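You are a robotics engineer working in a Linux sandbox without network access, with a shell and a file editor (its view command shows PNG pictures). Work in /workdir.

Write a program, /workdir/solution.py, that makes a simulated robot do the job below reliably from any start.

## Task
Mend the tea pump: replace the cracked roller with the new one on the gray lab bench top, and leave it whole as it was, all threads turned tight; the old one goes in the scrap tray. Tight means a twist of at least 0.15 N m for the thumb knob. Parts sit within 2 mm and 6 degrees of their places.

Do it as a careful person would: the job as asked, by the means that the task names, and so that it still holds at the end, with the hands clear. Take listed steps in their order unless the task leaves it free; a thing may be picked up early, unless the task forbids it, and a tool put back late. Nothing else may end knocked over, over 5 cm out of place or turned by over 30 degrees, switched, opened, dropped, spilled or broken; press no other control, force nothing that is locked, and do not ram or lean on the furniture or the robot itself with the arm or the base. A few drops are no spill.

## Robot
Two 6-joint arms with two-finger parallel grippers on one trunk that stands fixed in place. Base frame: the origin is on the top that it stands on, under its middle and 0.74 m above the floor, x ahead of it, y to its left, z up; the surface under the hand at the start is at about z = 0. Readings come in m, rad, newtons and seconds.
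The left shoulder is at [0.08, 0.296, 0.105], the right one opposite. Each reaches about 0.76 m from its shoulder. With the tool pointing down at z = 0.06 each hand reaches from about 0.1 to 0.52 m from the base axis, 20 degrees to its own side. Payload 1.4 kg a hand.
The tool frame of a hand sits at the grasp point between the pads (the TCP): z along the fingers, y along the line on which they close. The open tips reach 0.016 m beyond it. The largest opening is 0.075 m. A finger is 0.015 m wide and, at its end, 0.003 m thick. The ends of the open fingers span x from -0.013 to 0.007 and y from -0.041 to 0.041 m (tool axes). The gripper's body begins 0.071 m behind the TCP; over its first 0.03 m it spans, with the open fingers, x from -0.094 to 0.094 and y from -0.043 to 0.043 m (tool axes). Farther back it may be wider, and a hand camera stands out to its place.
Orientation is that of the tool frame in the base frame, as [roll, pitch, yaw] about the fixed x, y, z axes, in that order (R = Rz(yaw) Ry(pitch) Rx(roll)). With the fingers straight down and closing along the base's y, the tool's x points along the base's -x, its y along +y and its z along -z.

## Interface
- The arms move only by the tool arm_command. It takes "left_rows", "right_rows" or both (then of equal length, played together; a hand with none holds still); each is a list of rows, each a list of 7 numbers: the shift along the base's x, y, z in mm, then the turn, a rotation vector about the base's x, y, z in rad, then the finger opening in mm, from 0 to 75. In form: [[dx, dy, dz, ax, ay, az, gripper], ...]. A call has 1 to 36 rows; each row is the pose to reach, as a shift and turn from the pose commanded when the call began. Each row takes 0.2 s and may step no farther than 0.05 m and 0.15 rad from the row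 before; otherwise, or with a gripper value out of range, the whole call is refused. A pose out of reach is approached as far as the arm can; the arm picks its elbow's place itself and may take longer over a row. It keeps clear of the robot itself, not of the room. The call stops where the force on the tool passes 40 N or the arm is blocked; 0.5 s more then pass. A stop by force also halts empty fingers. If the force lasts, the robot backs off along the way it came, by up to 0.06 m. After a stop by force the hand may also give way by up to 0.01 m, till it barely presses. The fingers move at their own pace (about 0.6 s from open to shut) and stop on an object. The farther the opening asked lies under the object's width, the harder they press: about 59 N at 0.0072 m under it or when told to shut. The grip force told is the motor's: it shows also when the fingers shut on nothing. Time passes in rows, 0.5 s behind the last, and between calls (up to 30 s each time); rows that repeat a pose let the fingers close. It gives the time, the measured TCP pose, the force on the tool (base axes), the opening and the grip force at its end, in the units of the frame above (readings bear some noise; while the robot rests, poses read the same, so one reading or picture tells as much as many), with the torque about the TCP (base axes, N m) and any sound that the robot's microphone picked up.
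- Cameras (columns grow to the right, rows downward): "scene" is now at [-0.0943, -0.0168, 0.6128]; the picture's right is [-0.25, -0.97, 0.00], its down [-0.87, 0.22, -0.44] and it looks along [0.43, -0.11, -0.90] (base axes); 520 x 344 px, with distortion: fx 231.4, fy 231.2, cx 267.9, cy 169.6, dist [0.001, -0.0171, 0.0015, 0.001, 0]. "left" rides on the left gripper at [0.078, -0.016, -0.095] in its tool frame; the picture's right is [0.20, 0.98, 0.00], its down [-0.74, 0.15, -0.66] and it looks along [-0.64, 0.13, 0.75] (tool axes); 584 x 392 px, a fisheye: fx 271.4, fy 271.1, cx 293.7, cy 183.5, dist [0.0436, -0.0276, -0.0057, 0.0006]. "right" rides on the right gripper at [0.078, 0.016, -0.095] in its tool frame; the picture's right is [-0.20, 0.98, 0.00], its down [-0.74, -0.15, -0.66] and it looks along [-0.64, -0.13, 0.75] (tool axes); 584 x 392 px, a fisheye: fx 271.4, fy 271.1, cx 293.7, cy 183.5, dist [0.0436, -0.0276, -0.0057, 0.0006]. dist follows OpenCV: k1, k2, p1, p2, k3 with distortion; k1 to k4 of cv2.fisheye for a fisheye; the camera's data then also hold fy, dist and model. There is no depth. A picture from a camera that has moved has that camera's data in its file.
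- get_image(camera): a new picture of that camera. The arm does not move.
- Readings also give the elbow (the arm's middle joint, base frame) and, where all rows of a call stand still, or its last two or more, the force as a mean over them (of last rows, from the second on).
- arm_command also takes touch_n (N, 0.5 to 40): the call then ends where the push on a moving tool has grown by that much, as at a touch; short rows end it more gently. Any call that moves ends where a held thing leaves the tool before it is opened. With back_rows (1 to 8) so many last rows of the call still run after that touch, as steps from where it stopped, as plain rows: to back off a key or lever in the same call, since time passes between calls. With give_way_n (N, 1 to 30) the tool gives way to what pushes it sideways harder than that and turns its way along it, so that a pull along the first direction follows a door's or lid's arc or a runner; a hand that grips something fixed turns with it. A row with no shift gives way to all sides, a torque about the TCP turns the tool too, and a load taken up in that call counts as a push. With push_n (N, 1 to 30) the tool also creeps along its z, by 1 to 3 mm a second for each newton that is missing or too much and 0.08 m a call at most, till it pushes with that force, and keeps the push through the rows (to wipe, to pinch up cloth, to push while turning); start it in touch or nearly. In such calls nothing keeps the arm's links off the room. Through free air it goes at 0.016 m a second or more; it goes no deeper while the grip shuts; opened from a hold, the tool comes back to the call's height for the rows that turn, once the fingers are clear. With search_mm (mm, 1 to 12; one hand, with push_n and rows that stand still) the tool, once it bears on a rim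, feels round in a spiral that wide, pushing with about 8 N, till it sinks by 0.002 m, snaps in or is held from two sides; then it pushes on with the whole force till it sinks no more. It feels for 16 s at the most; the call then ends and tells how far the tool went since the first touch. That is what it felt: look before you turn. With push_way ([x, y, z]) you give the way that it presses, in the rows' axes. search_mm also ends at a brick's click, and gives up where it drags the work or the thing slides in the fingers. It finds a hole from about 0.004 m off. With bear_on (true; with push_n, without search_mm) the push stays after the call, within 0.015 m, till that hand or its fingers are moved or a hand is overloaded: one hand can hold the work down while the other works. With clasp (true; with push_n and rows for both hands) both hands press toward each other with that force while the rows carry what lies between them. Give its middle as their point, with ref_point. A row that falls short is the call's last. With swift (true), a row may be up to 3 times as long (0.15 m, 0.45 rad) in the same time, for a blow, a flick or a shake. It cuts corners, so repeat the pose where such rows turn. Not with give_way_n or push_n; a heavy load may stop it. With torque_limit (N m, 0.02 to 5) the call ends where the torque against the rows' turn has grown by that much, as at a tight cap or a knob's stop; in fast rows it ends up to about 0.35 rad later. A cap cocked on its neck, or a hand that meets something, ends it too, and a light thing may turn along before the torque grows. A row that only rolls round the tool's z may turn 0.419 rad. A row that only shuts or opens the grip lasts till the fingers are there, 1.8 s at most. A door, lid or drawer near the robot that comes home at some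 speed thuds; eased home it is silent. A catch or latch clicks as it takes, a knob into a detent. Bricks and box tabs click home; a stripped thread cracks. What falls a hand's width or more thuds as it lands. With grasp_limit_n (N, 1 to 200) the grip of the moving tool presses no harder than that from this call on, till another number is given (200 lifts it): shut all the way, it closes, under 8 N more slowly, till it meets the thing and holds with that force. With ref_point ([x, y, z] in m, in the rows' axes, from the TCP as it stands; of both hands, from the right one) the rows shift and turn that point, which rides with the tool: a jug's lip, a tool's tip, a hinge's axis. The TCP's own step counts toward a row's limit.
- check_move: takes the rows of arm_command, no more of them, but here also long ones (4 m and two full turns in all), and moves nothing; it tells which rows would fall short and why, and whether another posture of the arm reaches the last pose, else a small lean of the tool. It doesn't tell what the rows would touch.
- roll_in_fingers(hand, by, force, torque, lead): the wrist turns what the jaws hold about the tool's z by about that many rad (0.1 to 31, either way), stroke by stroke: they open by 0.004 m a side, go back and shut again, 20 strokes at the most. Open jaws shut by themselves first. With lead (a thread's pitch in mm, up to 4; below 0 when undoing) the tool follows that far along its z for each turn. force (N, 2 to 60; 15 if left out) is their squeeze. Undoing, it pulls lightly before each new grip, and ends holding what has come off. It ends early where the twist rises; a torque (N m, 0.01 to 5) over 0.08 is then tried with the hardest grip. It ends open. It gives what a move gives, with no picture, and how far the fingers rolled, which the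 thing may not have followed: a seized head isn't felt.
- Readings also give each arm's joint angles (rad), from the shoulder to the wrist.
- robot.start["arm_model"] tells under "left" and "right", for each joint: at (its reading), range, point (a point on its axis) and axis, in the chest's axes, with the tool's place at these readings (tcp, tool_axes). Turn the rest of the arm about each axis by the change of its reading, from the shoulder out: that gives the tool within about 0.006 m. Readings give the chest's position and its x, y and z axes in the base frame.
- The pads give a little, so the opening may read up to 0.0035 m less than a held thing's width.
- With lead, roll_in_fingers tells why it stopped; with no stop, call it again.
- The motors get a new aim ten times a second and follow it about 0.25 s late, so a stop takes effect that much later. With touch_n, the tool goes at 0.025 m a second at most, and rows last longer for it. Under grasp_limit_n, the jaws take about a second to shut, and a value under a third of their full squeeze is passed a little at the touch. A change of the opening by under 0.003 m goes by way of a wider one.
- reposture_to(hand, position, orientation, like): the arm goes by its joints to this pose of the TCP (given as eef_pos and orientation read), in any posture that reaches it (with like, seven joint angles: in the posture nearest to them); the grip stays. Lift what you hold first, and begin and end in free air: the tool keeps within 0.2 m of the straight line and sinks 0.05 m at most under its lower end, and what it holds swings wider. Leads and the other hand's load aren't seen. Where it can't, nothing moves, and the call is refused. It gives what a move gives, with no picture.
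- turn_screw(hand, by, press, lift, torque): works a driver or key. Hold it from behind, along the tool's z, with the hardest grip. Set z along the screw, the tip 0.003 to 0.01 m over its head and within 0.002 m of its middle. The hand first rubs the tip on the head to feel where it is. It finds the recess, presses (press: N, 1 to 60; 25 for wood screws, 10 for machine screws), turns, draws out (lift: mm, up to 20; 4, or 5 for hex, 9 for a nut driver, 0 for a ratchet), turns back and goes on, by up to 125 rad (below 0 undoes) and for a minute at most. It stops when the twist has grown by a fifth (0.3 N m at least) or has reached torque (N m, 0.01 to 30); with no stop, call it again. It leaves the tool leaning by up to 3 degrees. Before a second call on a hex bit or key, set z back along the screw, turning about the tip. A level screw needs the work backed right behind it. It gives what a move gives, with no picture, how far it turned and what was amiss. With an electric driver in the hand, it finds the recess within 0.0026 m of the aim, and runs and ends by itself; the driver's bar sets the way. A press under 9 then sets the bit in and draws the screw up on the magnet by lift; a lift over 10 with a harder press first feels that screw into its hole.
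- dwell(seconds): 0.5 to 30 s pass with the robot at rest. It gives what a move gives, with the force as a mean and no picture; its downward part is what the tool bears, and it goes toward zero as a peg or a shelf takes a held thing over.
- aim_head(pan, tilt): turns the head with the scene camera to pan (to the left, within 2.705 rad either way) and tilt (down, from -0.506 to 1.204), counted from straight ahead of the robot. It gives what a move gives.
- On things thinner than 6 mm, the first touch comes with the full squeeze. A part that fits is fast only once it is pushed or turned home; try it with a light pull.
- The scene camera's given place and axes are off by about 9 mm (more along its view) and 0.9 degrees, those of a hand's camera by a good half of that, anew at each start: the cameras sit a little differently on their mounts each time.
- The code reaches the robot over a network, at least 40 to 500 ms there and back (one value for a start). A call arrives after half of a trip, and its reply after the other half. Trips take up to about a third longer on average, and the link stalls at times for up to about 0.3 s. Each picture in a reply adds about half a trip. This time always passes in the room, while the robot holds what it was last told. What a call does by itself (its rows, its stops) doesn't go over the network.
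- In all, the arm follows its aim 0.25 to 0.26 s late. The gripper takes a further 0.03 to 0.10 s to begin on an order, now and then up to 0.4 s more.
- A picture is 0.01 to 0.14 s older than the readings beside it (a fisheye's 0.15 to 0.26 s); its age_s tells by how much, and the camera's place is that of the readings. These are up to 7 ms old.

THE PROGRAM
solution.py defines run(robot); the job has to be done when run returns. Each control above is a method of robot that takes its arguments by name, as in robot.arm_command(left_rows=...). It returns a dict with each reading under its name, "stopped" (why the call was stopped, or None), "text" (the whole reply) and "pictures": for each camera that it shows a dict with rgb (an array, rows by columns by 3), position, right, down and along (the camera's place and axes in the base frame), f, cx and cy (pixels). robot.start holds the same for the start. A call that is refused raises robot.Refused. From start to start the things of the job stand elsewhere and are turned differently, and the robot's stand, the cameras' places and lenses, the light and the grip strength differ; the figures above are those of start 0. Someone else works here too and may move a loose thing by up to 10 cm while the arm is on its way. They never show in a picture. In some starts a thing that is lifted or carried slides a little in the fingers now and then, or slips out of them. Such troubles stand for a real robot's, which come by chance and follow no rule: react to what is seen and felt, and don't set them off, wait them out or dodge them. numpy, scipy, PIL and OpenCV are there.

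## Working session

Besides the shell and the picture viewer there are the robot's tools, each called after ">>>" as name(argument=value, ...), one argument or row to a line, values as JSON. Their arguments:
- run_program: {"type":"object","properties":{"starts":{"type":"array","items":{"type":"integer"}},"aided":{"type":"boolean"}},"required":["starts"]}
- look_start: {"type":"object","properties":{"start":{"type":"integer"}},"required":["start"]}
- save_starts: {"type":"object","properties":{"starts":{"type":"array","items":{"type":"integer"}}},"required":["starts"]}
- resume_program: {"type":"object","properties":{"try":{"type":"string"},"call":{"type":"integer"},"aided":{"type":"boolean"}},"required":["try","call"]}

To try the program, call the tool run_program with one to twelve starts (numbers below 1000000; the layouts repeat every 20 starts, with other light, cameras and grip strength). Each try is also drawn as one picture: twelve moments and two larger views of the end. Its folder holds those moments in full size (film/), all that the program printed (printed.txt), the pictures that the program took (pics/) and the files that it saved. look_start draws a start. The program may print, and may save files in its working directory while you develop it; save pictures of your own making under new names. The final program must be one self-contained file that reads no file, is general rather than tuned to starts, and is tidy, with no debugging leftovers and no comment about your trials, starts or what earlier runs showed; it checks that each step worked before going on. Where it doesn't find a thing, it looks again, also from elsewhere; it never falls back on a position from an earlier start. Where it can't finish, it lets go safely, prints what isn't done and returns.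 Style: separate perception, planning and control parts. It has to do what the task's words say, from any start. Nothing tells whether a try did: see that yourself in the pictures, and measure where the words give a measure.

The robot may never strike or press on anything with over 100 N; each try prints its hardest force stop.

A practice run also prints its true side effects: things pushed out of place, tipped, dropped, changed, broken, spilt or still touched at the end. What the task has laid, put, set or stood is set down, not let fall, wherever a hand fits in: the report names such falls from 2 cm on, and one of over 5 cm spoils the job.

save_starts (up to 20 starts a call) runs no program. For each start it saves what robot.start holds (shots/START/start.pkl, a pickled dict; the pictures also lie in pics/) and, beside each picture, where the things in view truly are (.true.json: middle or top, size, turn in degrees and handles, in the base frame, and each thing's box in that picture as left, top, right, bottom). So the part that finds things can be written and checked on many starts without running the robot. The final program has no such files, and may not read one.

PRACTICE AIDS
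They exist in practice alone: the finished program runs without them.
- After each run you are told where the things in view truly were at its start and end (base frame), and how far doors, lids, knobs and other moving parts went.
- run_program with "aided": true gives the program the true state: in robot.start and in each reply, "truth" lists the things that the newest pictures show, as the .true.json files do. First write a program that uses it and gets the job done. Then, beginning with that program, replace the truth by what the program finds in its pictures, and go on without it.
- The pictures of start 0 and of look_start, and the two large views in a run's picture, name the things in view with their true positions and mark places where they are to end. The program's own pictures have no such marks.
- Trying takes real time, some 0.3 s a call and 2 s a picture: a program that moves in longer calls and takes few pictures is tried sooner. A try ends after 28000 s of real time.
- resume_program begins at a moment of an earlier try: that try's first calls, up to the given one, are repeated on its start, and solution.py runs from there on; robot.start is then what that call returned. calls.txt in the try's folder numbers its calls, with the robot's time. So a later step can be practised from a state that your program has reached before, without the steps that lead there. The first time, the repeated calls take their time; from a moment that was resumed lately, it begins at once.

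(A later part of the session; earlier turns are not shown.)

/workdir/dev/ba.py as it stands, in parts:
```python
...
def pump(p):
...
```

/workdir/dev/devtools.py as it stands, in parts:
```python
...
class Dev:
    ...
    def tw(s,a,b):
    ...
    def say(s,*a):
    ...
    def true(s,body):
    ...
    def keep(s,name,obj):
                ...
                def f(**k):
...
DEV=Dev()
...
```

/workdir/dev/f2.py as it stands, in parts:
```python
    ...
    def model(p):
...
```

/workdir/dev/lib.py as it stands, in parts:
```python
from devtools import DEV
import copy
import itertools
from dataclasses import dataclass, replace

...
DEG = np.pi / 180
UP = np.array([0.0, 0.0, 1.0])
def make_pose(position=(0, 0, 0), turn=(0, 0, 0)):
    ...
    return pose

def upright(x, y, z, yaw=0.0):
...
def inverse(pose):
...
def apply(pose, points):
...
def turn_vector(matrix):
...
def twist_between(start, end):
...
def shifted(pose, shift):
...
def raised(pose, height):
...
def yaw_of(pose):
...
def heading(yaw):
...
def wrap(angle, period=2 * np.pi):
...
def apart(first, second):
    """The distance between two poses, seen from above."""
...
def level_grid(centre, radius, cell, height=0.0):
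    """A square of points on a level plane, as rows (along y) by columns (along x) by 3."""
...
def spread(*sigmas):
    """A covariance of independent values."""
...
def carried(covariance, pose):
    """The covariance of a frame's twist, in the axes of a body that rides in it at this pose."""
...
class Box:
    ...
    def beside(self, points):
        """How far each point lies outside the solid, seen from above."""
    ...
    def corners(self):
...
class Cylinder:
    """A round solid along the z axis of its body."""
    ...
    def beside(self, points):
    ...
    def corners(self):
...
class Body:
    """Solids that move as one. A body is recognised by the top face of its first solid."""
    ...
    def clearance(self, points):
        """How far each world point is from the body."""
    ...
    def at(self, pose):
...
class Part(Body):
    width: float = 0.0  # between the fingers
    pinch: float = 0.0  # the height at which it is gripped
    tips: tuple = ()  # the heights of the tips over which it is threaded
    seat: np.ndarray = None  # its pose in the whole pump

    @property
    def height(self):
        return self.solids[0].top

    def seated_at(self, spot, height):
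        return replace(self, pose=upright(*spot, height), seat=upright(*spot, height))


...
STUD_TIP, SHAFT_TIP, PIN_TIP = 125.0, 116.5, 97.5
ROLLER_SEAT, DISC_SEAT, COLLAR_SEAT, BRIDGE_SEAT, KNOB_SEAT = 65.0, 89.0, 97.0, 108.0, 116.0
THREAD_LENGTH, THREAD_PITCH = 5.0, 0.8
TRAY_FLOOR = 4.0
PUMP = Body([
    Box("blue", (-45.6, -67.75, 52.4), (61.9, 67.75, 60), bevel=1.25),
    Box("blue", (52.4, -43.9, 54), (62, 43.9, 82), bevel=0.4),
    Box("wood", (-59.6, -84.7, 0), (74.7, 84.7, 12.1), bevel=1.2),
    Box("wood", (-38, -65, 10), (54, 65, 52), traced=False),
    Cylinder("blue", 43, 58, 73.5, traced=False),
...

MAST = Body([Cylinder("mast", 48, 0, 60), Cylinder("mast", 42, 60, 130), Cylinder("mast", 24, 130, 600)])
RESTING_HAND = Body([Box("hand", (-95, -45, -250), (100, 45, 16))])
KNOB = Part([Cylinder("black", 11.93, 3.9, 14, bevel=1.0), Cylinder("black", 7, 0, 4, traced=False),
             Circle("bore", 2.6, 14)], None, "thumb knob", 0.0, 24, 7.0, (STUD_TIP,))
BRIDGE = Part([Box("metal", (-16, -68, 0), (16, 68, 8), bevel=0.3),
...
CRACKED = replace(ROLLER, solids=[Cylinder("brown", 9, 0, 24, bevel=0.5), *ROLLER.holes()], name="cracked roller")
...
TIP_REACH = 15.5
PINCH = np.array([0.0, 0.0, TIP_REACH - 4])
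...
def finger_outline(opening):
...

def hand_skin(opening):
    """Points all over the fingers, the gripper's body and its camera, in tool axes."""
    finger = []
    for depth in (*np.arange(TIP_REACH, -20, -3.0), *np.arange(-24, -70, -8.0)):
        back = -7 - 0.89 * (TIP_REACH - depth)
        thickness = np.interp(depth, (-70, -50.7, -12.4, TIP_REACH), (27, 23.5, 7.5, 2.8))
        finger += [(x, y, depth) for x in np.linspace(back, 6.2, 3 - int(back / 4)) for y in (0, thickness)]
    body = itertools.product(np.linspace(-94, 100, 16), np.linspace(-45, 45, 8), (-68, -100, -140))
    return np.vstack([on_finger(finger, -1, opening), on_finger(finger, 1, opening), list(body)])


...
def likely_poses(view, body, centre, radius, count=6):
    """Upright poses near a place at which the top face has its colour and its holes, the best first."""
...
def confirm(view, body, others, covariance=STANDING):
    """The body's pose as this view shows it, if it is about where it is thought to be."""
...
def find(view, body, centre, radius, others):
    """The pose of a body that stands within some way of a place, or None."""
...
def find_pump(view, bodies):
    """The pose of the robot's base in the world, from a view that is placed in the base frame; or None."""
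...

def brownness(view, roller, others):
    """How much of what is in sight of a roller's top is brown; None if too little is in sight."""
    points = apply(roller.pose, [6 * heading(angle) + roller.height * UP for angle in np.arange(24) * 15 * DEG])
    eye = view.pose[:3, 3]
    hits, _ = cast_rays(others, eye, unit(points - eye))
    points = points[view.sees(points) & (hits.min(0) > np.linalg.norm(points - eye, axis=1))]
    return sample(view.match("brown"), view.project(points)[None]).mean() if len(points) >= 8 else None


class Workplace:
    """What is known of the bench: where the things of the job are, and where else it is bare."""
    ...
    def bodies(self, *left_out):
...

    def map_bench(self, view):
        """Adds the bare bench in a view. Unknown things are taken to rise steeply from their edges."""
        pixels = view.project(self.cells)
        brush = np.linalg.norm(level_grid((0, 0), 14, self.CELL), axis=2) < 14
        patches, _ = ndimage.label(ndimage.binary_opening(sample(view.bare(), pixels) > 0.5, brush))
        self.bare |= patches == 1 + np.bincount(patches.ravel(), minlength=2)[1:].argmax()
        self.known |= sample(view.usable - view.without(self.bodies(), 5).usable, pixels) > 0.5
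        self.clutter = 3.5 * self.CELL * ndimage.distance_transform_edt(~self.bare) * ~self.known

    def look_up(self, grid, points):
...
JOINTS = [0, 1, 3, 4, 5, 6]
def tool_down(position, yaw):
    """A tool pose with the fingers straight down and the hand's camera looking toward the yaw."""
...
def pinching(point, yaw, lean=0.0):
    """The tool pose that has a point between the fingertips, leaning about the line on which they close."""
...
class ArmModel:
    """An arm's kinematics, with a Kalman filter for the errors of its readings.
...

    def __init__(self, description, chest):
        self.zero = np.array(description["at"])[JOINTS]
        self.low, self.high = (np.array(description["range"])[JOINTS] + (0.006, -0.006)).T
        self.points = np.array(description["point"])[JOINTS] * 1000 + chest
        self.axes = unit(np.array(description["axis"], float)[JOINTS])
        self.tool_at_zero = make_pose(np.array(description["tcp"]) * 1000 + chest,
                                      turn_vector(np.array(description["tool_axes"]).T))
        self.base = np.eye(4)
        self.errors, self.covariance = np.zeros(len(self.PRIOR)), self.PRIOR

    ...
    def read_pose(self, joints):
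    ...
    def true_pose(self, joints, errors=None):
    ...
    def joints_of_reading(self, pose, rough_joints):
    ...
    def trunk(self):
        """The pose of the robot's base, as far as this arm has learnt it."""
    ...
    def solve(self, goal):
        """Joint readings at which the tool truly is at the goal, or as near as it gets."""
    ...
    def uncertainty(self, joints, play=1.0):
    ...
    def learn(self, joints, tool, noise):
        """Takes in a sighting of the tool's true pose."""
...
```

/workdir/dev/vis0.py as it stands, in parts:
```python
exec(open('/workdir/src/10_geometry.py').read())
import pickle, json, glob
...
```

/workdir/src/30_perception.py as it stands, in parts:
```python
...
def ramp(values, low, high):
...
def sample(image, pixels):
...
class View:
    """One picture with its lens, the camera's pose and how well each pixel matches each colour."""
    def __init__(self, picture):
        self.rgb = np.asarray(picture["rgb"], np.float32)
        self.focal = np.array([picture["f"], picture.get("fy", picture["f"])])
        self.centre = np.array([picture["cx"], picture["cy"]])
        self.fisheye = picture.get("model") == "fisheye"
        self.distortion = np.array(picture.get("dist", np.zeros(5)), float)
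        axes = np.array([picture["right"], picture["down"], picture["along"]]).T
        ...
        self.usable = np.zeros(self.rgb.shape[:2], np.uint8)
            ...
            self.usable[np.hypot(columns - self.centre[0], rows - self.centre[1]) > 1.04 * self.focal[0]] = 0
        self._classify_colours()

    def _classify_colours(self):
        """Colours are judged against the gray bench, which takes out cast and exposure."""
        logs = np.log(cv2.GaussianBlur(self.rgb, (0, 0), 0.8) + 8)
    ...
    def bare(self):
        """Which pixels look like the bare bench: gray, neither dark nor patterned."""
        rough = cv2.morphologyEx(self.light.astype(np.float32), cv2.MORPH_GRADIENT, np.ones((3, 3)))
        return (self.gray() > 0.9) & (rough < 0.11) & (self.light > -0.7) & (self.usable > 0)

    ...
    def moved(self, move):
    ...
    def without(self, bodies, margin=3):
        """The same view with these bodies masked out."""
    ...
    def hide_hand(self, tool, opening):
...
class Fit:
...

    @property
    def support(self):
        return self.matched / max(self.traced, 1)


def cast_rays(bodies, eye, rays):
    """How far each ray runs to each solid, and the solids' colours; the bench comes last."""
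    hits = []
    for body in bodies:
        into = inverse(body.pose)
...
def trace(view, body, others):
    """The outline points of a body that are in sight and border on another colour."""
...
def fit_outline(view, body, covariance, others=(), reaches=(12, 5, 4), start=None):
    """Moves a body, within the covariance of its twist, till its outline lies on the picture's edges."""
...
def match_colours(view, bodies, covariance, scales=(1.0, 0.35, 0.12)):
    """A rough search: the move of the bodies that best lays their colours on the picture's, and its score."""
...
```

View /workdir/v/c.png

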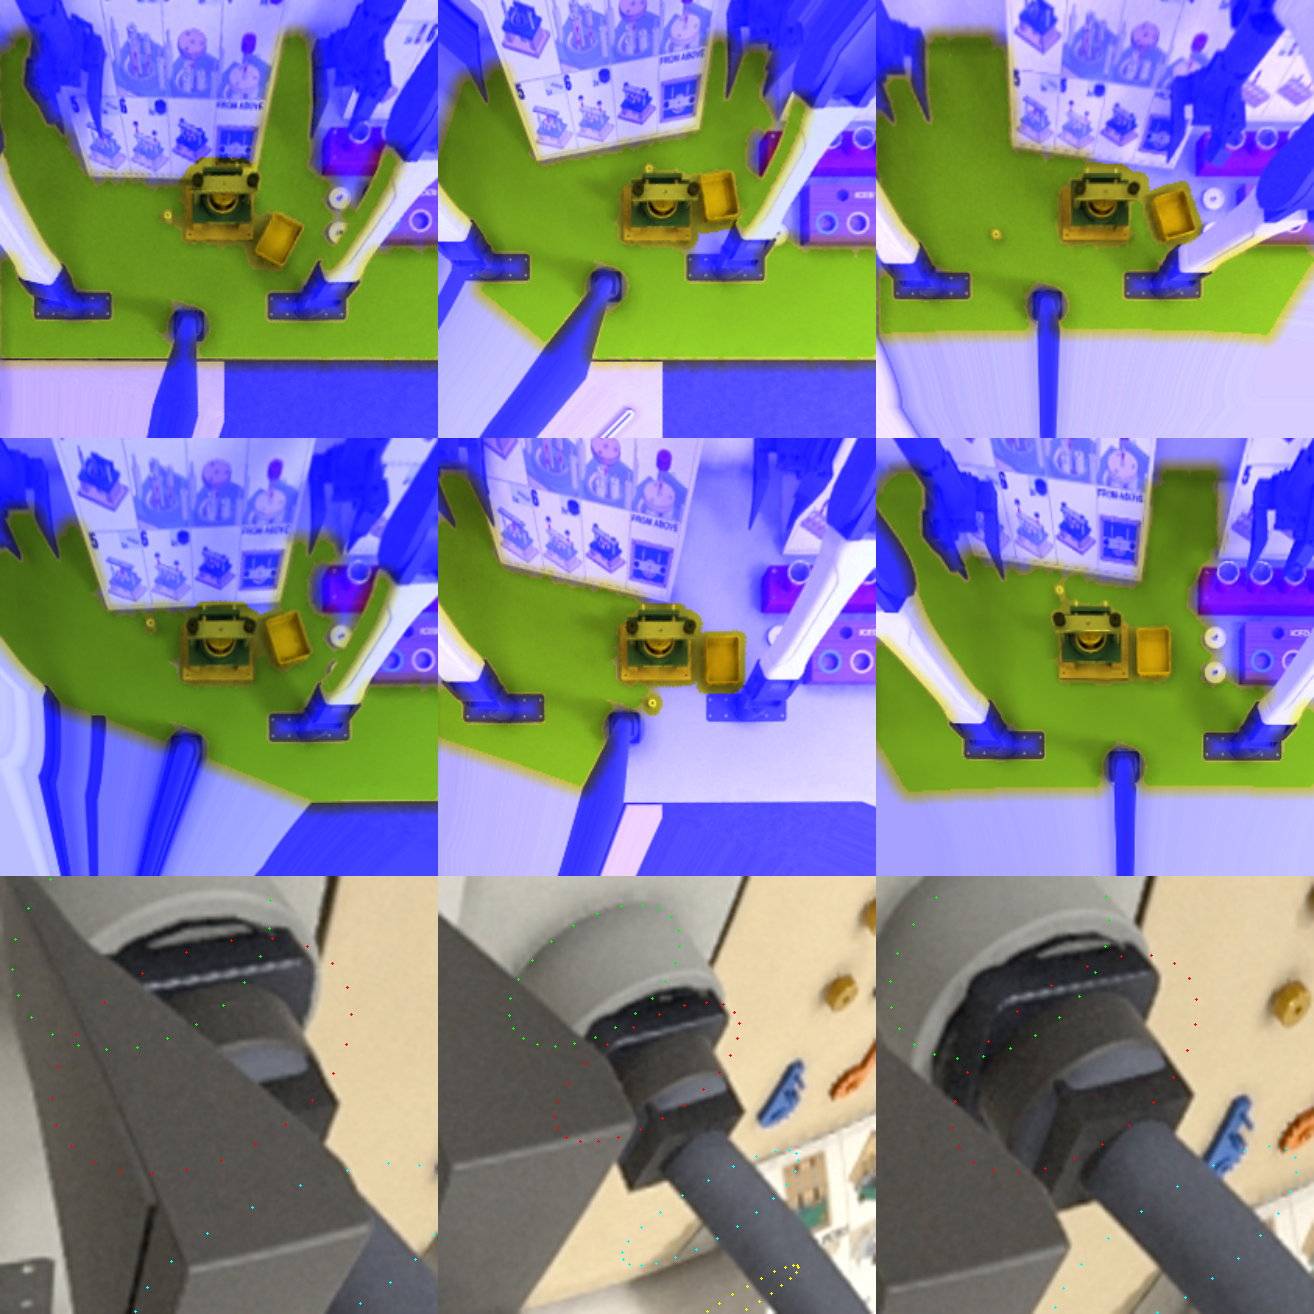

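```bash
cd /workdir; python3 - <<'E'
p='src/35_finding.py'; s=open(p).read()
a=s.index('        brush = '); b=s.index('        self.known |=')
s=s[:a]+'''        brush = np.linalg.norm(level_grid((0, 0), 14, self.CELL), axis=2) < 14
        patches = ndimage.binary_opening(sample(view.bare(), pixels) > 0.5, brush)
        self.bare |= ndimage.binary_propagation(self.CELL * ndimage.distance_transform_edt(patches) > 40, mask=patches)
'''+s[b:]
open(p,'w').write(s)
p='src/30_perception.py'; s=open(p).read()
s=s.replace("(self.light > -0.7) & (self.usable > 0)","(np.abs(self.light + 0.2) < 0.5) & (self.usable > 0)")
open(p,'w').write(s)
p='src/20_catalogue.py'; s=open(p).read()
s=s.replace('''Cylinder("mast", 48, 0, 60), Cylinder("mast", 42, 60, 130), Cylinder("mast", 24, 130, 600)''','''Cylinder("mast", 54, 0, 50), Cylinder("mast", 38, 50, 100), Cylinder("mast", 22, 100, 600)''')
s=s.replace('''    seat: np.ndarray = None  # its pose in the whole pump
''','''    threaded: bool = False
    seat: np.ndarray = None  # its pose in the whole pump
''')
s=s.replace('''24, 7.0, (STUD_TIP,))''','''24, 7.0, (STUD_TIP,), True)''')
s=s.replace('''    def seated_at(''','''    @property
    def gape(self):
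        """The opening with which the fingers pass round it."""
        return self.width + 12

    def on_pump(self):
        return self.seat is not None and apart(self.pose, self.seat) < 4

    def seated_at(''')
open(p,'w').write(s)
E
cat > src/50_planning.py <<'E'


# ======================================================================================
# Planning: which hand, how it is turned, and where parts are laid down
# ======================================================================================

YAW_STEP = 15 * DEG
YAWS = YAW_STEP * np.arange(24)
LEANS = DEG * np.array([0, 8, 16, 24])
STROKE = 120 * DEG
CLEAR_HEIGHT = 142.0  # whatever is above this passes over the pump


@dataclass
class Grasp:
    hand: object
    yaw: float  # of the tool, from the part's own x
    lean: float

    def tool(self, part):
        return pinching(apply(part.pose, part.pinch * UP), yaw_of(part.pose) + self.yaw, self.lean)


def fitting_poses(part, pose):
    """All poses in which a part looks the same as in this one."""
    return [pose @ upright(0, 0, 0, yaw) for yaw in YAWS[::max(1, round(part.period / YAW_STEP))]]


def lift_needed(part):
    """How far a part goes straight up before it may swing."""
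    return part.tips[0] + 6 - part.pose[2, 3] if part.on_pump() else 35.0


class Planner:
    def __init__(self, workplace, hands):
        self.workplace, self.hands = workplace, hands

    def strain(self, hand, tool, part, moved):
        """How awkward a tool pose at a part is; infinite where it is out of reach or in collision."""
        leeway = min(hand.model.leeway(tool), hand.model.leeway(raised(tool, lift_needed(part))))
        if leeway < -0.005:
            return np.inf
        skin = hand_skin(part.gape)
        points = apply(tool, skin)
        obstacles = [*self.workplace.bodies(moved), MAST.at(hand.model.trunk())]
        obstacles += [RESTING_HAND.at(other.rest_pose()) for other in self.hands if other is not hand]
        if self.workplace.in_tray(part.pose):
            obstacles.remove(self.workplace.tray)
        gaps = np.min([body.clearance(points) for body in obstacles], axis=0) - 0.1 * (TIP_REACH - skin[:, 2]).clip(0, 90)
        if gaps.min() < 0.3:
            return np.inf
        buried = self.workplace.look_up(self.workplace.clutter, points) + 25 - np.maximum(points[:, 2], 25)
        twist = wrap(yaw_of(tool) + np.pi - hand.model.bearing(tool[:3, 3]))
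        return (2 * ramp(leeway, 0.1, 0) + 5 * ramp(gaps, 10, 0).mean() + 0.04 * buried.clip(0, 150).max()
                + 0.15 * twist ** 2)

    def _strains(self, hand, lean, part, moved):
        """The strain of gripping a part at each yaw; on a thread, the worst over a whole stroke."""
        across = np.abs(np.cos(YAWS)) < 0.01 if isinstance(part.solids[0], Box) else np.ones(len(YAWS), bool)
        strains = np.array([self.strain(hand, Grasp(hand, yaw, lean).tool(part), part, moved) if allowed else np.inf
                            for yaw, allowed in zip(YAWS, across)])
        if part.threaded and part.on_pump():
            strains = ndimage.maximum_filter1d(strains, round(STROKE / YAW_STEP) + 1, mode="wrap")
        return strains

    def grasp(self, part, goal=None):
        """The easiest grasp of a part with which it can also be put at the goal, or None."""
        best, least = None, np.inf
        for lean, hand in itertools.product(LEANS, self.hands):
            cost = 6 * lean + 0.3 * hand.resting
            if cost >= least:
                continue
            costs = cost + self._strains(hand, lean, part, part)
            if goal is not None and costs.min() < least:
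                there = self._strains(hand, lean, part.at(goal), part)
                costs += there.reshape(len(fitting_poses(part, goal)), -1).min(0).take(range(len(YAWS)), mode="wrap")
            if costs.min() < least:
                best, least = Grasp(hand, YAWS[costs.argmin()], lean), costs.min()
        DEV.say('plan', part.name, best and (best.hand.side, round(best.yaw / DEG), round(best.lean / DEG)), least)  #DEV
        return best

    def release(self, hand, options):
        """Of (cost, pose) options for the part in a hand, the easiest pose, or None."""
        best, least = None, np.inf
        for cost, pose in options:
            if cost >= least:
                break
            cost += self.strain(hand, pose @ inverse(hand.hold), hand.load.at(pose), hand.load)
            if cost < least:
                best, least = pose, cost
        DEV.say('release', None if best is None else DEV.tw(np.eye(4), best), least)  #DEV
        return best

    def parking(self, hand):
        """A pose on the bare bench for the part in a hand, with room for the fingers all round."""
        part, room = hand.load, self.workplace.room(hand.load)
        spots = self.workplace.cells[::4, ::4].reshape(-1, 3)
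        reach = np.linalg.norm(spots[:, :2] - hand.model.foot()[:2], axis=1)
        spots, reach = spots[np.abs(reach - 310) < 130], reach[np.abs(reach - 310) < 130]
        footprint = level_grid((0, 0), 90, 7.0).reshape(-1, 3)
        footprint = footprint[part.solids[0].beside(footprint) < 12]
        options = []
        for yaw in YAWS[::2]:
            spare = self.workplace.look_up(room, spots[:, None] + apply(upright(0, 0, 0, yaw), footprint)).min(1)
            costs = np.linalg.norm(spots, axis=1) / 60 + 1.5 * ramp(spare, 30, 8) + 2 * ramp(np.abs(reach - 300), 50, 140)
            options += [(cost, upright(*spot, yaw)) for cost, spot in zip(costs[spare > 8], spots[spare > 8])]
        return self.release(hand, sorted(options, key=lambda option: option[0])[:400])
E
cat > src/60_hand.py <<'E'


# ======================================================================================
# Control: one hand
# ======================================================================================

MAX_ROWS = 36
SHUT, WIDE_OPEN = 0.0, 75.0
FIRM_GRIP = 45.0
FRESH_HOLD = spread(1.2, 0.4, 0.7, 0.5 * DEG, DEG, 1.5 * DEG)
SLID_HOLD = spread(4.0, 0.5, 3.0, 0.7 * DEG, 7 * DEG, 4 * DEG)


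class Mishap(Exception):
    """Something went otherwise than planned; another attempt may mend it."""


class Link:
    """The robot and its newest readings."""

    def __init__(self, robot):
        self.robot, self.readings = robot, dict(robot.start)

    def call(self, control, **arguments):
        try:
            reply = getattr(self.robot, control)(**arguments)
        except self.robot.Refused as refusal:
            raise Mishap(f"{control} was refused: {refusal}") from refusal
        self.readings.update(reply)
        return reply

    def view(self, camera):
        return View(self.call("get_image", camera=camera)["pictures"][camera])


def between(start, goal, step, turn_step=0.11):
    """Poses along the straight way to the goal, the start left out."""
    shift, turn = goal[:3, 3] - start[:3, 3], turn_vector(start[:3, :3].T @ goal[:3, :3])
    count = int(max(1, np.ceil(np.linalg.norm(shift) / step), np.ceil(np.linalg.norm(turn) / turn_step)))
    return [shifted(start @ make_pose(turn=share * turn), share * shift) for share in np.linspace(0, 1, count + 1)[1:]]


class Hand:
    """Moves one hand in true world poses, and keeps track of its calibration and of what it holds."""

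    def __init__(self, link, side, workplace, base):
        self.link, self.side, self.workplace = link, side, workplace
        start = link.robot.start
        self.model = ArmModel(start["arm_model"][side], np.array(start["chest position"]) * 1000, base)
        self.aim = self.reading = self._told_pose()
        self.mount = self.given_mount = inverse(self.reading) @ View(start["pictures"][side]).pose
        self.correction = np.eye(4)
        self.grip, self.resting = self.opening(), False
        self.load = self.hold = self.expected_hold = None

    def value(self, name):
        return np.array(self.link.readings[f"{self.side}_{name}"], float)

    def _told_pose(self):
        return make_pose(self.value("eef_pos") * 1000, Rotation.from_euler("xyz", self.value("orientation")).as_rotvec())

    def opening(self):
        return min(1000 * float(self.value("gripper_width")), WIDE_OPEN)

    def _joints(self, reading):
        return self.model.joints_of_reading(reading, self.value("joint angles")[JOINTS])

    def pose(self):
        """Where the tool truly is."""
        return self.model.true_pose(self._joints(self.reading)) @ self.correction

    def aimed_pose(self):
        return self.model.true_pose(self._joints(self.aim)) @ self.correction

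    def rest_pose(self):
        return self.model.base @ tool_down((*(self.model.points[0, :2] + (190, 0)), 185), 0.0)

    # Looking

    def calibrate_camera(self):
        """Finds how the camera sits on the hand from the outline of the open fingers."""
        view = self.link.view(self.side)
        view.pose = self.given_mount
        fit = fit_outline(view, Body(finger_outline(self.opening()), np.eye(4)), spread(5, 4, 6, *[0.35 * DEG] * 3),
                          reaches=(40, 20, 12, 6, 4, 4))
        DEV.say('fingers', self.side, fit.support, DEV.tw(np.eye(4), fit.pose))  #DEV
        if fit.support > 0.7:
            self.mount = inverse(fit.pose) @ self.given_mount
        return fit.support > 0.7

    def look(self, pressing=False):
        """Takes a picture, places it in the world by the pump, and checks how the load sits."""
        view = self.link.view(self.side)
        self.reading = view.pose @ inverse(self.given_mount)
        joints = self._joints(self.reading)
        tool = self.model.true_pose(joints)
        view.pose = tool @ self.mount
        view.hide_hand(tool, self.opening())
        load = [self.load.at(tool @ self.hold)] if self.load else []
        fit = sight_pump(view.without(load, 5), self.model.uncertainty(joints, 2.0 if pressing else 1.0),
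                         self.workplace.bodies(PUMP, self.load))
        self.anchored = fit.matched >= 60 and fit.support > 0.65
        if self.anchored:
            tool = inverse(fit.pose) @ tool
            view.pose = tool @ self.mount
            if not pressing:
                self.model.learn(joints, tool, 4 * fit.covariance)
        self.correction = inverse(self.model.true_pose(joints)) @ tool
        DEV.say('look', self.side, fit.matched, fit.traced, 'innov', DEV.tw(fit.pose @ tool, tool), 'at', tool[:3, 3])  #DEV
        if self.load:
            self._check_hold(view, tool)
        return view

    def _check_hold(self, view, tool):
        expected, others = self.load.at(tool @ self.expected_hold), self.workplace.bodies(self.load)
        from_pinch = make_pose(-PINCH) @ self.expected_hold
        fit = fit_outline(view, expected, carried(FRESH_HOLD, from_pinch), others, (9, 4, 3), tool @ self.hold)
        if fit.support < 0.75:
            wider = fit_outline(view, expected, carried(SLID_HOLD, from_pinch), others, (24, 10, 4, 3))
            DEV.say('   wider', fit.support, wider.support, DEV.tw(expected.pose, wider.pose))  #DEV
            if wider.support > max(0.6, fit.support + 0.12):
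                fit, self.expected_hold = wider, inverse(tool) @ wider.pose
        if fit.support > 0.5:
            self.hold = inverse(tool) @ fit.pose
        self.load.pose = tool @ self.hold
        DEV.say('   hold', fit.matched, fit.traced, DEV.tw(self.expected_hold, self.hold), DEV.tw(np.eye(4), self.load.pose), DEV.true(self.load))  #DEV

    # Moving

    def _send(self, rows, **options):
        self.grip = rows[-1][6]
        rows = [[float(value) for value in row] for row in rows]
        stopped = self.link.call("arm_command", **{f"{self.side}_rows": rows}, **options)["stopped"]
        self.reading = self._told_pose()
        if stopped:
            self.aim = self.reading
        if self.load:
            part = self.load
            part.pose = self.pose() @ self.hold
            if not self.grips(part):
                self.load = None
                raise Mishap(f"the {part.name} left the fingers")
        return stopped

    def play(self, poses, grips=None, touching=False, **options):
        """Runs the tool through true poses, one a row. Tells why the call was stopped, if it was.

        In free air the rows count from the reading, which makes up for sag and friction. In touch
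        they count from the last aim, so that no push builds up.
        """
        grips = [self.grip] * len(poses) if grips is None else grips
        aims = [self.model.read_pose(self.model.solve(pose @ inverse(self.correction))) for pose in poses]
        origin, self.resting = self.aim if touching else self.reading, False
        steps = [(aim, grip) for start, end, grip in zip([origin] + aims, aims, grips) for aim in between(start, end, 48, 0.148)]
        for first in range(0, len(steps), MAX_ROWS):
            batch = steps[first:first + MAX_ROWS]
            rows = [[*(aim[:3, 3] - origin[:3, 3]), *turn_vector(aim[:3, :3] @ origin[:3, :3].T), grip] for aim, grip in batch]
            self.aim = origin = batch[-1][0]
            stopped = self._send(rows, **options)
            if stopped:
                return stopped
        return None

    def move(self, *goals, step=30.0, grip=None, touching=False):
        """Moves in straight lines through the goals, by at most step mm a row, and comes to rest."""
        poses = [self.aimed_pose() if touching else self.pose()]
        for goal in goals:
            poses += between(poses[-1], goal, step)
        poses = poses[1:] + poses[-1:] * 3
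        stopped = self.play(poses, None if grip is None else [grip] * len(poses), touching)
        if stopped:
            raise Mishap(f"the {self.side} hand was stopped: {stopped}")

    def settle(self, goal, tolerance):
        """Nudges the tool till it is over the goal."""
        for _ in range(4):
            miss = apply(self.pose(), PINCH) - apply(goal, PINCH)
            if np.linalg.norm(miss * (1, 1, 0.6)) < tolerance:
                break
            self.move(goal)
        DEV.say('settled', apply(self.pose(), PINCH) - apply(goal, PINCH))  #DEV

    def over(self, tool):
        """The pose above a tool pose in which the hand and its load pass over the pump."""
        lowest = apply(tool @ self.hold, self.load.solids[0].corners()) if self.load else apply(tool, [TIP_REACH * UP])
        return raised(tool, max(0.0, CLEAR_HEIGHT - lowest[:, 2].min()))

    def travel(self, goal, grip=None):
        """Goes up, across and down to a pose, turning the way that the wrist allows."""
        start, end = self.over(self.pose()), self.over(goal)
        twists = [wrap(yaw_of(pose) + np.pi - self.model.bearing(pose[:3, 3])) for pose in (start, end)]
        turn = twists[1] - twists[0] + wrap(self.model.bearing(end[:3, 3]) - self.model.bearing(start[:3, 3]))
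        middle = upright(*(start[:3, 3] + end[:3, 3]) / 2, turn / 2) @ shifted(start, -start[:3, 3])
        self.move(start, middle, end, goal, grip=grip)

    def rest(self):
        if not self.resting:
            self.travel(self.rest_pose())
            self.resting = True

    # Gripping

    def set_grip(self, opening, **options):
        self._send([[0] * 6 + [opening]] * 2, **options)

    def grips(self, part):
        return -4.5 < self.opening() - part.width < 2

    def take_hold(self, part, grasp):
        """Shuts the fingers on a part. They centre it and square it up."""
        self.set_grip(SHUT, grasp_limit_n=FIRM_GRIP)
        if not self.grips(part):
            raise Mishap(f"the fingers shut to {self.opening():.1f} mm instead of on the {part.name}")
        offset = twist_between(self.pose(), grasp.tool(part))[:3] * (1, 0, 1)
        self.hold = self.expected_hold = shifted(inverse(grasp.tool(part)) @ part.pose, offset)
        self.load = part
        DEV.say('took', part.name, self.opening(), offset)  #DEV

    def let_go(self):
        """Takes the push off, opens and draws the fingers up clear of the part."""
        part = self.load
        self.move(self.pose(), touching=True)
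        self.load = None
        self.set_grip(part.gape)
        self.move(raised(self.pose(), part.height + 14), step=8)
E
python3 - <<'E'
p='/workdir/src/40_kinematics.py'; s=open(p).read()
s=s.replace("def __init__(self, description, chest):","def __init__(self, description, chest, base):").replace("self.base = np.eye(4)","self.base = base")
open(p,'w').write(s)
p='/workdir/src/35_finding.py'; s=open(p).read()
s=s.replace('''def brownness(''','''def sight_pump(view, covariance, others):
    """Fits the pump in a hand's view, first by its colours if it may lie far from where it is expected."""
    if np.trace(covariance[3:, 3:]) < DEG ** 2:
        return fit_outline(view, PUMP, covariance, others, (10, 5, 4))
    start, _ = match_colours(view, [PUMP, *others], covariance)
    return fit_outline(view, PUMP, covariance, others, (20, 10, 5, 4), start)


def brownness(''')
s=s.replace('''    def map_bench(''','''    def in_tray(self, pose):
        return self.tray.pose is not None and self.tray.clearance(pose[:3, 3] + 8 * UP) < -8

    def map_bench(''')
open(p,'w').write(s)
p='/workdir/src/20_catalogue.py'; s=open(p).read()
s=s.replace("def hand_skin(","@functools.lru_cache\ndef hand_skin(")
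open(p,'w').write(s)
p='/workdir/src/10_geometry.py'; s=open(p).read()
s=s.replace("import copy\n","import copy\nimport functools\n")
open(p,'w').write(s)
p='/workdir/src/30_perception.py'; s=open(p).read()
s=s.replace('''        self._classify_colours()

''','''        self._classify_colours()
        self.fits, self.call = [], DEV.calls  #DEV

''',1)
open(p,'w').write(s)
E
cat > src/70_job.py <<'E'


# ======================================================================================
# Control: the skills
# ======================================================================================

ATTEMPTS = 5
LIGHT_GRIP = 12.0


class Mechanic:
    """Finds, takes, lays down, fits and screws the parts, and checks each of these."""

    def __init__(self, robot):
        self.link, self.workplace = Link(robot), Workplace()
        self.hands = []
        self.planner = Planner(self.workplace, self.hands)
        self.scene_base = None

    # Getting ready

    def survey(self):
        """Finds the pump, calibrates both hands on it and maps the bench."""
        self.scene_base = self._locate_base()
        self.hands[:] = [Hand(self.link, side, self.workplace, self.scene_base) for side in ("left", "right")]
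        views = [self.scene_view()]
        for hand in self.hands:
            hand.move(hand.rest_pose(), grip=WIDE_OPEN)
            hand.resting = True
        for hand in self.hands:
            self._calibrate(hand)
            views.append(self.scene_view())
            hand.rest()
        views.append(self.scene_view())
        for body in (self.workplace.tray, self.workplace.new_roller):
            body.pose = next(iter(self._glimpses(views[-1], body)), None)
        for view in views:
            self.workplace.map_bench(view)

    def _locate_base(self):
        for pan, tilt in ((None, None), (0.0, 1.05), (0.4, 0.95), (-0.4, 0.95)):
            if pan is not None:
                self.link.call("aim_head", pan=pan, tilt=tilt)
            base = find_pump(self.link.view("scene"), self.workplace.bodies())
            if base is not None:
                return base
        raise Mishap("the pump is not in sight")

    def _calibrate(self, hand):
        for yaw in (0.9, -0.9, 0.0):
            if hand.calibrate_camera():
                break
            hand.move(hand.rest_pose() @ upright(0, 0, 0, yaw))
        else:
            raise Mishap(f"the {hand.side} camera does not show the fingers")
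        sightings = 0
        for twist, height in ((0.0, 195), (-0.9, 175), (0.9, 165), (0.4, 190), (-0.4, 190)):
            hand.travel(self.vantage(hand, PUMP.pose, twist, height))
            hand.look()
            sightings += hand.anchored
            if sightings == 3:
                return
        raise Mishap(f"the {hand.side} camera does not show the pump")

    def scene_view(self):
        return self.link.view("scene").moved(self.scene_base)

    def use(self, hand):
        """Gets the other hand out of this one's way."""
        for other in self.hands:
            if other is not hand:
                other.rest()
        return hand

    def nearest_hand(self, pose):
        return self.use(min(self.hands, key=lambda hand: apart(pose, make_pose(hand.model.foot())) + 60 * hand.resting))

    # Finding

    @staticmethod
    def vantage(hand, pose, twist=0.0, height=170.0):
        """A pose high up from which a hand's camera overlooks a place."""
        foot, bearing = hand.model.foot(), hand.model.bearing(pose[:3, 3])
        reach = np.clip(apart(pose, make_pose(foot)), 190, 350)
        return tool_down((*(foot + reach * heading(bearing))[:2], height), bearing + twist)

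    def _glimpses(self, view, body):
        return likely_poses(view.without(self.workplace.bodies(body), 0), body, (0, 0, 0), 420, 3)

    def spot(self, hand, body, radius):
        """Looks for a thing on the bench round its last place. Tells how far from that it is."""
        view, others = hand.look(), self.workplace.bodies(body, hand.load)
        view = view.without([hand.load] if hand.load else [])
        last = upright(*body.pose[:2, 3], 0, yaw_of(body.pose))
        pose = confirm(view, body.at(last), others)
        if pose is None:
            pose = find(view, body, last[:3, 3], radius, others)
        if pose is None:
            raise Mishap(f"the {body.name} is not where it was")
        body.pose = upright(*pose[:3, 3], yaw_of(last) + (wrap(yaw_of(pose) - yaw_of(last), body.period) if body.period else 0))
        return apart(last, body.pose) + 50 * abs(wrap(yaw_of(body.pose) - yaw_of(last)))

    def cracked_roller(self):
        """The roller on the pump that is brown."""
        hand, rollers = self.nearest_hand(PUMP.pose), self.workplace.rollers
        for twist in (0.0, 0.8, -0.8):
            hand.travel(self.vantage(hand, PUMP.pose, twist, 160), WIDE_OPEN)
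            view = hand.look()
            shares = [brownness(view, roller, self.workplace.bodies(roller)) for roller in rollers]
            DEV.say('brown', shares)  #DEV
            brown = [roller for roller, share in zip(rollers, shares) if share is not None and share > 0.5]
            if len(brown) == 1:
                brown[0].solids, brown[0].name = CRACKED.solids, CRACKED.name
                return brown[0]
        raise Mishap("no roller looks cracked")

    # Taking and laying down

    def reach_round(self, part, goal=None):
        """Brings open fingers round a part. Gives the grasp."""
        for _ in range(ATTEMPTS):
            grasp = self.planner.grasp(part, goal)
            if grasp is None:
                raise Mishap(f"no hand gets at the {part.name}")
            hand = self.use(grasp.hand)
            above = part.height - part.pinch + 10
            if part.on_pump():
                hand.travel(raised(grasp.tool(part), max(above, BRIDGE_SEAT + 8 - part.pose[2, 3])), part.gape)
                hand.look()
            else:
                hand.travel(raised(grasp.tool(part), 60), part.gape)
                if self.spot(hand, part, 130) > 15:
                    continue
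            hand.move(raised(grasp.tool(part), above), step=12)
            if part.on_pump():
                hand.look()
            elif self.spot(hand, part, 130) > 15:
                continue
            hand.settle(raised(grasp.tool(part), above), 2.0)
            hand.move(grasp.tool(part), step=4)
            if not part.on_pump() and self.spot(hand, part, 130) > 4:
                continue
            hand.settle(grasp.tool(part), 0.9)
            return grasp
        raise Mishap(f"the {part.name} keeps moving")

    def take(self, part, goal=None):
        """Takes a part off the pump or the bench. Gives the hand that holds it."""
        grasp = self.reach_round(part, goal)
        hand = grasp.hand
        if part.threaded and part.on_pump():
            grasp = self.unscrew(part, grasp)
        hand.take_hold(part, grasp)
        hand.move(raised(part.pose @ inverse(hand.hold), lift_needed(part)), step=5, touching=True)
        hand.look()
        return hand

    def set_down(self, hand, pose):
        """Lowers the part in a hand till the surface bears it, and lets go."""
        part = hand.load
        hand.move(raised(pose, 8) @ inverse(hand.hold), step=10)
        hand.look()
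        for depth in (3.0, 6.0, 9.0):
            hand.move(raised(pose, -depth) @ inverse(hand.hold), step=2.5, touching=depth > 3)
            DEV.say('down', depth, part.pose[:3, 3], hand.value('contact_force'))  #DEV
            if part.pose[2, 3] > pose[2, 3] - depth + 2:
                break
        hand.let_go()
        part.pose = upright(*part.pose[:2, 3], pose[2, 3], yaw_of(part.pose))
        seen = confirm(hand.look(), part, self.workplace.bodies(part, self.workplace.tray))
        if seen is None:
            raise Mishap(f"the {part.name} does not stand where it was set down")
        part.pose = seen

    def park(self, hand):
        pose = self.planner.parking(hand)
        if pose is None:
            raise Mishap(f"there is no room for the {hand.load.name}")
        hand.travel(raised(pose, 50) @ inverse(hand.hold))
        hand.look()
        self.set_down(hand, pose)

    def remove(self, part):
        self.park(self.take(part))

    def scrap(self, part):
        tray = self.workplace.tray
        hand = self.take(part, upright(*tray.pose[:2, 3], TRAY_FLOOR))
        for _ in range(ATTEMPTS):
            pose = self.bring(hand, upright(*tray.pose[:2, 3], TRAY_FLOOR), 50)
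            if self.spot(hand, tray, 130) < 10:
                break
        self.set_down(hand, upright(*tray.pose[:2, 3], TRAY_FLOOR, yaw_of(pose)))

    def bring(self, hand, goal, height):
        """Carries the part in a hand to some height over a goal. Gives the pose in which it will go there."""
        pose = self.planner.release(hand, [(0.0, pose) for pose in fitting_poses(hand.load, goal)])
        if pose is None:
            raise Mishap(f"the {hand.load.name} cannot be brought to its place as it is held")
        hand.travel(raised(pose, height) @ inverse(hand.hold))
        return pose

    # Fitting

    def fit(self, part):
        hand = self.take(part, part.seat)
        seat = self.bring(hand, part.seat, max(part.tips[0], SHAFT_TIP) + 10 - part.seat[2, 3])
        hand.look()
        for tip in part.tips:
            self.thread_over(hand, raised(seat, tip - seat[2, 3]))
        if part.threaded:
            self.screw_down(hand)
        else:
            self.press_home(hand, seat)
        hand.let_go()
        self.check_seated(hand, part, seat)

    def thread_over(self, hand, on_tip):
        """Gets the part in a hand over a tip: by sight, and by feeling round where it stops on it."""
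        part = hand.load
        for _ in range(ATTEMPTS):
            hand.move(raised(on_tip, 3) @ inverse(hand.hold), step=4)
            hand.look()
            hand.settle(raised(on_tip, 2.5) @ inverse(hand.hold), 0.5)
            pressed = raised(on_tip, -5) @ inverse(hand.hold)
            hand.move(pressed, step=1.5)
            DEV.say('thread', DEV.tw(on_tip, part.pose), part.pose[:3, 3], hand.value('contact_force'))  #DEV
            if part.pose[2, 3] < on_tip[2, 3] - 2.5:
                return
            hand.look(pressing=True)
            spiral = [shifted(pressed, (1 + angle / 6) * heading(angle)) for angle in np.arange(30) * 30 * DEG]
            hand.move(*spiral, pressed, step=5, touching=True)
            DEV.say('spiral', DEV.tw(on_tip, part.pose), part.pose[:3, 3], hand.value('contact_force'))  #DEV
            if part.pose[2, 3] < on_tip[2, 3] - 2.5:
                return
            hand.move(raised(on_tip, 6) @ inverse(hand.hold), step=4, touching=True)
        raise Mishap(f"the {part.name} does not go on")

    def press_home(self, hand, seat):
        part = hand.load
        for depth in (4.0, 8.0, 12.0, 17.0):
            hand.move(raised(seat, -depth) @ inverse(hand.hold), step=2.5, touching=True)
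            DEV.say('press', depth, DEV.tw(seat, part.pose), hand.value('contact_force'))  #DEV
            hand.look(pressing=True)
            if part.pose[2, 3] < seat[2, 3] + 0.5 and part.name != "shaft collar":
                return

    def check_seated(self, hand, part, seat):
        part.pose = seat
        seen = confirm(hand.look(), part, self.workplace.bodies(part), spread(0.4, 0.4, 2, DEG, DEG, 2 * DEG))
        if seen is None or abs(seen[2, 3] - seat[2, 3]) > 1.2:
            raise Mishap(f"the {part.name} does not sit in its place")

    # Threads

    @staticmethod
    def arc(knob, grasp, start, end, rise=0.0):
        """Tool poses that turn a knob between two angles from the grasp's yaw."""
        shares = np.linspace(0, 1, int(abs(end - start) / 0.135) + 2)
        return [raised(replace(grasp, yaw=grasp.yaw + start + share * (end - start)).tool(knob), share * rise) for share in shares]

    def unscrew(self, knob, grasp):
        """Turns a knob stroke by stroke till it follows a light pull. Gives the grasp in which it is then held."""
        hand, angle, half = grasp.hand, 0.0, STROKE / 2
        rise = THREAD_PITCH * STROKE / (2 * np.pi)
        for _ in range(int(2 * THREAD_LENGTH / rise)):
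            back = self.arc(knob, grasp, angle, -half)
            hand.play(back[:1] + back + back[-1:], [hand.grip] + [knob.gape] * (len(back) + 1), touching=True)
            forth, angle = self.arc(knob, grasp, -half, half, rise), half
            hand.play(forth[:1] + forth + [raised(forth[-1], 7)] * 2, [knob.gape] + [SHUT] * (len(forth) + 2), grasp_limit_n=FIRM_GRIP)
            DEV.say('stroke', hand.opening(), DEV.tw(forth[-1], hand.pose()), hand.value('contact_force'))  #DEV
            if not hand.grips(knob):
                raise Mishap("the fingers missed the thumb knob")
            knob.pose = raised(knob.pose, min(rise, KNOB_SEAT + THREAD_LENGTH - knob.pose[2, 3]))
            lifted = hand.pose()[2, 3] - forth[-1][2, 3]
            if lifted > 4.5:
                knob.pose = raised(knob.pose, lifted)
                return replace(grasp, yaw=grasp.yaw + half)
        raise Mishap("the thumb knob does not come off")

    def screw_down(self, hand):
        raise Mishap("stop here")
E
cat >> dev/devtools.py <<'E'
def save_state(m,name):
    r=m.link.robot; m.link.robot=None; rd=m.link.readings; m.link.readings={k:v for k,v in rd.items() if k!='pictures'}
    DEV.keep(name,(m,getattr(DEV,'P',None))); m.link.robot=r; m.link.readings=rd
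def load_state(path,robot):
    m,P=pickle.load(open(path,'rb')); m.link.robot=robot
    if P is not None: DEV.P=P
    return m
E
cat > solution.py <<'E'
import sys; sys.path.insert(0,'/workdir/dev')
from lib import *
from devtools import save_state, load_state
import time
def run(robot):
    robot=DEV.wrap(robot); m=Mechanic(robot); w=m.workplace
    def step(name,f,*a):
        t=time.process_time(); DEV.say('=====',name,m.link.readings['time_s']); r=f(*a); save_state(m,name); DEV.say('cpu',time.process_time()-t); return r
    try:
        step('survey',m.survey)
        for i,p in enumerate([*w.knobs,w.bridge,w.collar,w.disc]): step(f'remove{i}',m.remove,p)
        c=step('cracked',m.cracked_roller); w.new_roller.seat=c.seat
        step('scrap',m.scrap,c)
        for i,p in enumerate([w.new_roller,w.disc,w.collar,w.bridge,*w.knobs]): step(f'fit{i}',m.fit,p)
    except Mishap as e:
        print('MISHAP',e); save_state(m,'end')
E
bash dev/build.sh; cd dev; cat > fake.py <<'E'
"""Offline dry run of the planner on the saved starts."""
from lib import *
from truth import *
import time,sys
class R:
    Refused=Exception
for n in map(int,sys.argv[1:]):
    r=R(); r.start=start(n); m=Mechanic(r); w=m.workplace; DEV.quiet=True
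    v=View(r.start['pictures']['scene']); b=find_pump(v,w.bodies()); v=v.moved(b)
    m.hands[:]=[Hand(m.link,s,w,b) for s in('left','right')]
    for body in (w.tray,w.new_roller): body.pose=m._glimpses(v,body)[0]
    w.map_bench(v); t=time.time(); out=[]
    def go(p,goal):
        g=m.planner.grasp(p,goal)
        if g is None: out.append(p.name+' NONE'); return
        h=g.hand
        for o in m.hands: o.resting=o is not h
        h.load=p; h.hold=inverse(g.tool(p))@p.pose
        q=m.planner.parking(h) if goal is None else m.planner.release(h,[(0,x) for x in fitting_poses(p,goal)])
        out.append(f"{p.name.split()[-1][:3]}:{h.side[0]}{round(wrap(g.yaw+yaw_of(p.pose))/DEG)}/{round(g.lean/DEG)}"+(' NOREL' if q is None else f"({q[0,3]:.0f},{q[1,3]:.0f})" if goal is None else ''))
        if q is not None: p.pose=q
        h.load=None
    for p in [*w.knobs,w.bridge,w.collar,w.disc]: go(p,None)
    go(w.rollers[0],upright(*w.tray.pose[:2,3],4)); w.new_roller.seat=w.rollers[0].seat
    for p in [w.new_roller,w.disc,w.collar,w.bridge,*w.knobs]: go(p,p.seat)
    print(n,round(time.time()-t),' '.join(out),flush=True)
E
(python3 fake.py 0 1 2 3 4 5 6 7 8 9 > ../v/f1.txt 2>&1 & python3 fake.py 10 11 12 13 14 15 16 17 18 19 > ../v/f2.txt 2>&1; wait); cat ../v/f1.txt ../v/f2.txt
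```

```text
0 15 kno:r45/8(-112,32) kno:r30/0(-112,96) bri:r90/0(-160,32) col:r60/0(80,-160) dis:r60/0(-80,160) rol:r0/0 rol:r30/0 dis:r90/0 col:r0/0 bri:r90/0 kno:r75/8 kno:r75/0
1 17 kno:r45/8(-112,80) kno:r30/0(16,-144) bri:r90/0(32,-208) col:r30/0(-96,144) dis:r60/0(-144,0) rol:r0/0 rol:r90/0 dis:r90/0 col:r60/0 bri:r30/0 kno:r60/8 kno:r0/0
2 23 kno:r60/0(-32,160) kno:r105/0(32,144) bri:r90/0(-224,32) col:r60/0(-112,48) dis:r60/0(192,-160) rol:r135/0 rol:r60/0 dis:r-15/0 col:r60/0 bri:r150/0 kno:r60/0 kno:r15/0
3 17 kno:l-45/8(-112,-16) kno:r45/8(-112,-80) bri:r90/8(-48,-144) col:r45/8(-176,-16) dis:r60/8(0,-224) rol:r150/0 rol:r75/0 dis:r0/8 col:r75/8 bri:r0/8 kno:l-75/8 kno:r60/8
4 11 kno:l-45/0(-112,-64) kno:l-60/8(-128,0) bri:l-90/0(64,208) col:l-45/0(-96,-128) dis:l-60/0(144,256) rol:l0/0 rol:l-15/0 dis:l0/0 col:l-75/0 bri:l-30/0 kno:l-75/0 kno:l-75/8
5 16 kno:l0/0(-112,16) kno:r45/8(-112,-64) bri:l-90/8(96,192) col:l45/0(-160,-16) dis:l60/0(-128,96) rol:r165/0 rol:l-30/0 dis:l-90/0 col:l-75/0 bri:l-30/8 kno:l-75/0 kno:r75/8
6 15 kno:l0/0(-128,0) kno:r45/8(-128,-64) bri:l-90/8(-96,128) col:l-135/0(-96,-32) dis:l60/0(48,240) rol:r165/0 rol:l-30/0 dis:l0/0 col:l-90/0 bri:l-120/8 kno:l-75/0 kno:r75/8
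7 16 kno:r45/0(-128,64) kno:r30/0(-64,144) bri:r90/0(48,144) col:r45/0(-112,112) dis:r60/0(-112,208) rol:r0/16 rol:r15/0 dis:r90/0 col:r75/0 bri:r0/0 kno:r75/0 kno:r75/0
8 16 kno:l-45/8(-128,0) kno:r45/8(-128,64) bri:r90/8(-176,-32) col:r-60/0(-112,-48) dis:r-60/0(112,-160) rol:r135/0 rol:l-60/8 dis:r0/0 col:r90/0 bri:r90/8 kno:l-75/8 kno:r75/8
9 17 kno:l-45/8(-128,0) kno:r45/8(-128,64) bri:r90/8(-176,16) col:r150/0(-112,-48) dis:r-60/0(-112,144) rol:r135/0 rol:r15/8 dis:r60/0 col:r90/0 bri:r90/8 kno:l-75/8 kno:r75/8
10 12 kno:l-30/0(-128,-16) kno:l-45/8(48,160) bri:l-90/0(-160,-128) col:l-45/0(-128,48) dis:l-60/0(48,240) rol:l0/0 rol:l-60/0 dis:l0/0 col:l-75/0 bri:l-90/0 kno:l-75/0 kno:l-15/8
11 16 kno:l-60/8(-128,32) kno:r45/0(-112,112) bri:r90/0(-144,-48) col:r60/0(-64,160) dis:r60/0(-128,176) rol:r0/0 rol:r90/8 dis:r90/0 col:r75/0 bri:r120/0 kno:r75/8 kno:r75/0
12 16 kno:r15/0(128,-144) kno:r45/0(192,-112) bri:r90/0(-16,160) col:r60/0(192,-176) dis:r60/0(-272,-16) rol:r135/0 rol:l-120/0 dis:r150/0 col:r15/0 bri:r0/0 kno:r15/0 kno:r0/0
13 12 kno:l-30/0(-112,-96) kno:l-45/8(32,144) bri:l-90/0(32,208) col:l-45/0(-160,-64) dis:l-60/0(-144,48) rol:l0/0 rol:l-75/0 dis:l-90/0 col:l-75/0 bri:l0/0 kno:l-75/0 kno:l-15/8
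14 16 kno:l-45/8(-128,0) kno:r0/0(-128,64) bri:r90/8(-176,-32) col:r150/0(-112,-48) dis:r-60/0(-96,-128) rol:r135/0 rol:l-30/0 dis:l-60/8 col:r90/0 bri:r90/8 kno:l-75/8 kno:r75/0
15 12 kno:l-45/0(-128,0) kno:l-60/8(32,144) bri:l-90/0(-160,-112) col:l0/0(-128,64) dis:l-90/0(16,224) rol:l0/0 rol:l-75/0 dis:l-60/0 col:l-75/0 bri:l-90/0 kno:l-75/0 kno:l-15/8
16 11 kno:l-30/0(-128,-16) kno:l-45/8(-112,-80) bri:l-90/0(16,160) col:l-75/0(-96,16) dis:l-75/0(-176,-128) rol:l0/0 rol:l-90/0 dis:l-105/0 col:l-105/0 bri:l0/0 kno:l-75/0 kno:l-75/8
17 12 kno:l-45/0(-112,-16) kno:l-45/8(32,144) bri:l-90/0(80,192) col:l-105/0(-160,-64) dis:l-105/0(-176,16) rol:l0/0 rol:l-120/0 dis:l-75/0 col:l-75/0 bri:l-30/0 kno:l-75/0 kno:l-15/8
18 14 kno:l-45/8(-128,0) kno:r45/8(-128,64) bri:r90/8(-176,-32) col:r150/0(-112,-64) dis:r-60/0(-112,144) rol:r135/0 rol:r150/0 dis:r60/0 col:r90/0 bri:r90/8 kno:l-75/8 kno:r75/8
19 9 kno:l-30/0(-128,-48) kno:l-45/8(32,144) bri:l-90/0(32,208) col:l-15/0(-176,-112) dis:l-75/0(16,288) rol:l0/0 rol:l-60/0 dis:l15/0 col:l-90/0 bri:l0/0 kno:l-75/0 kno:l-15/8
```

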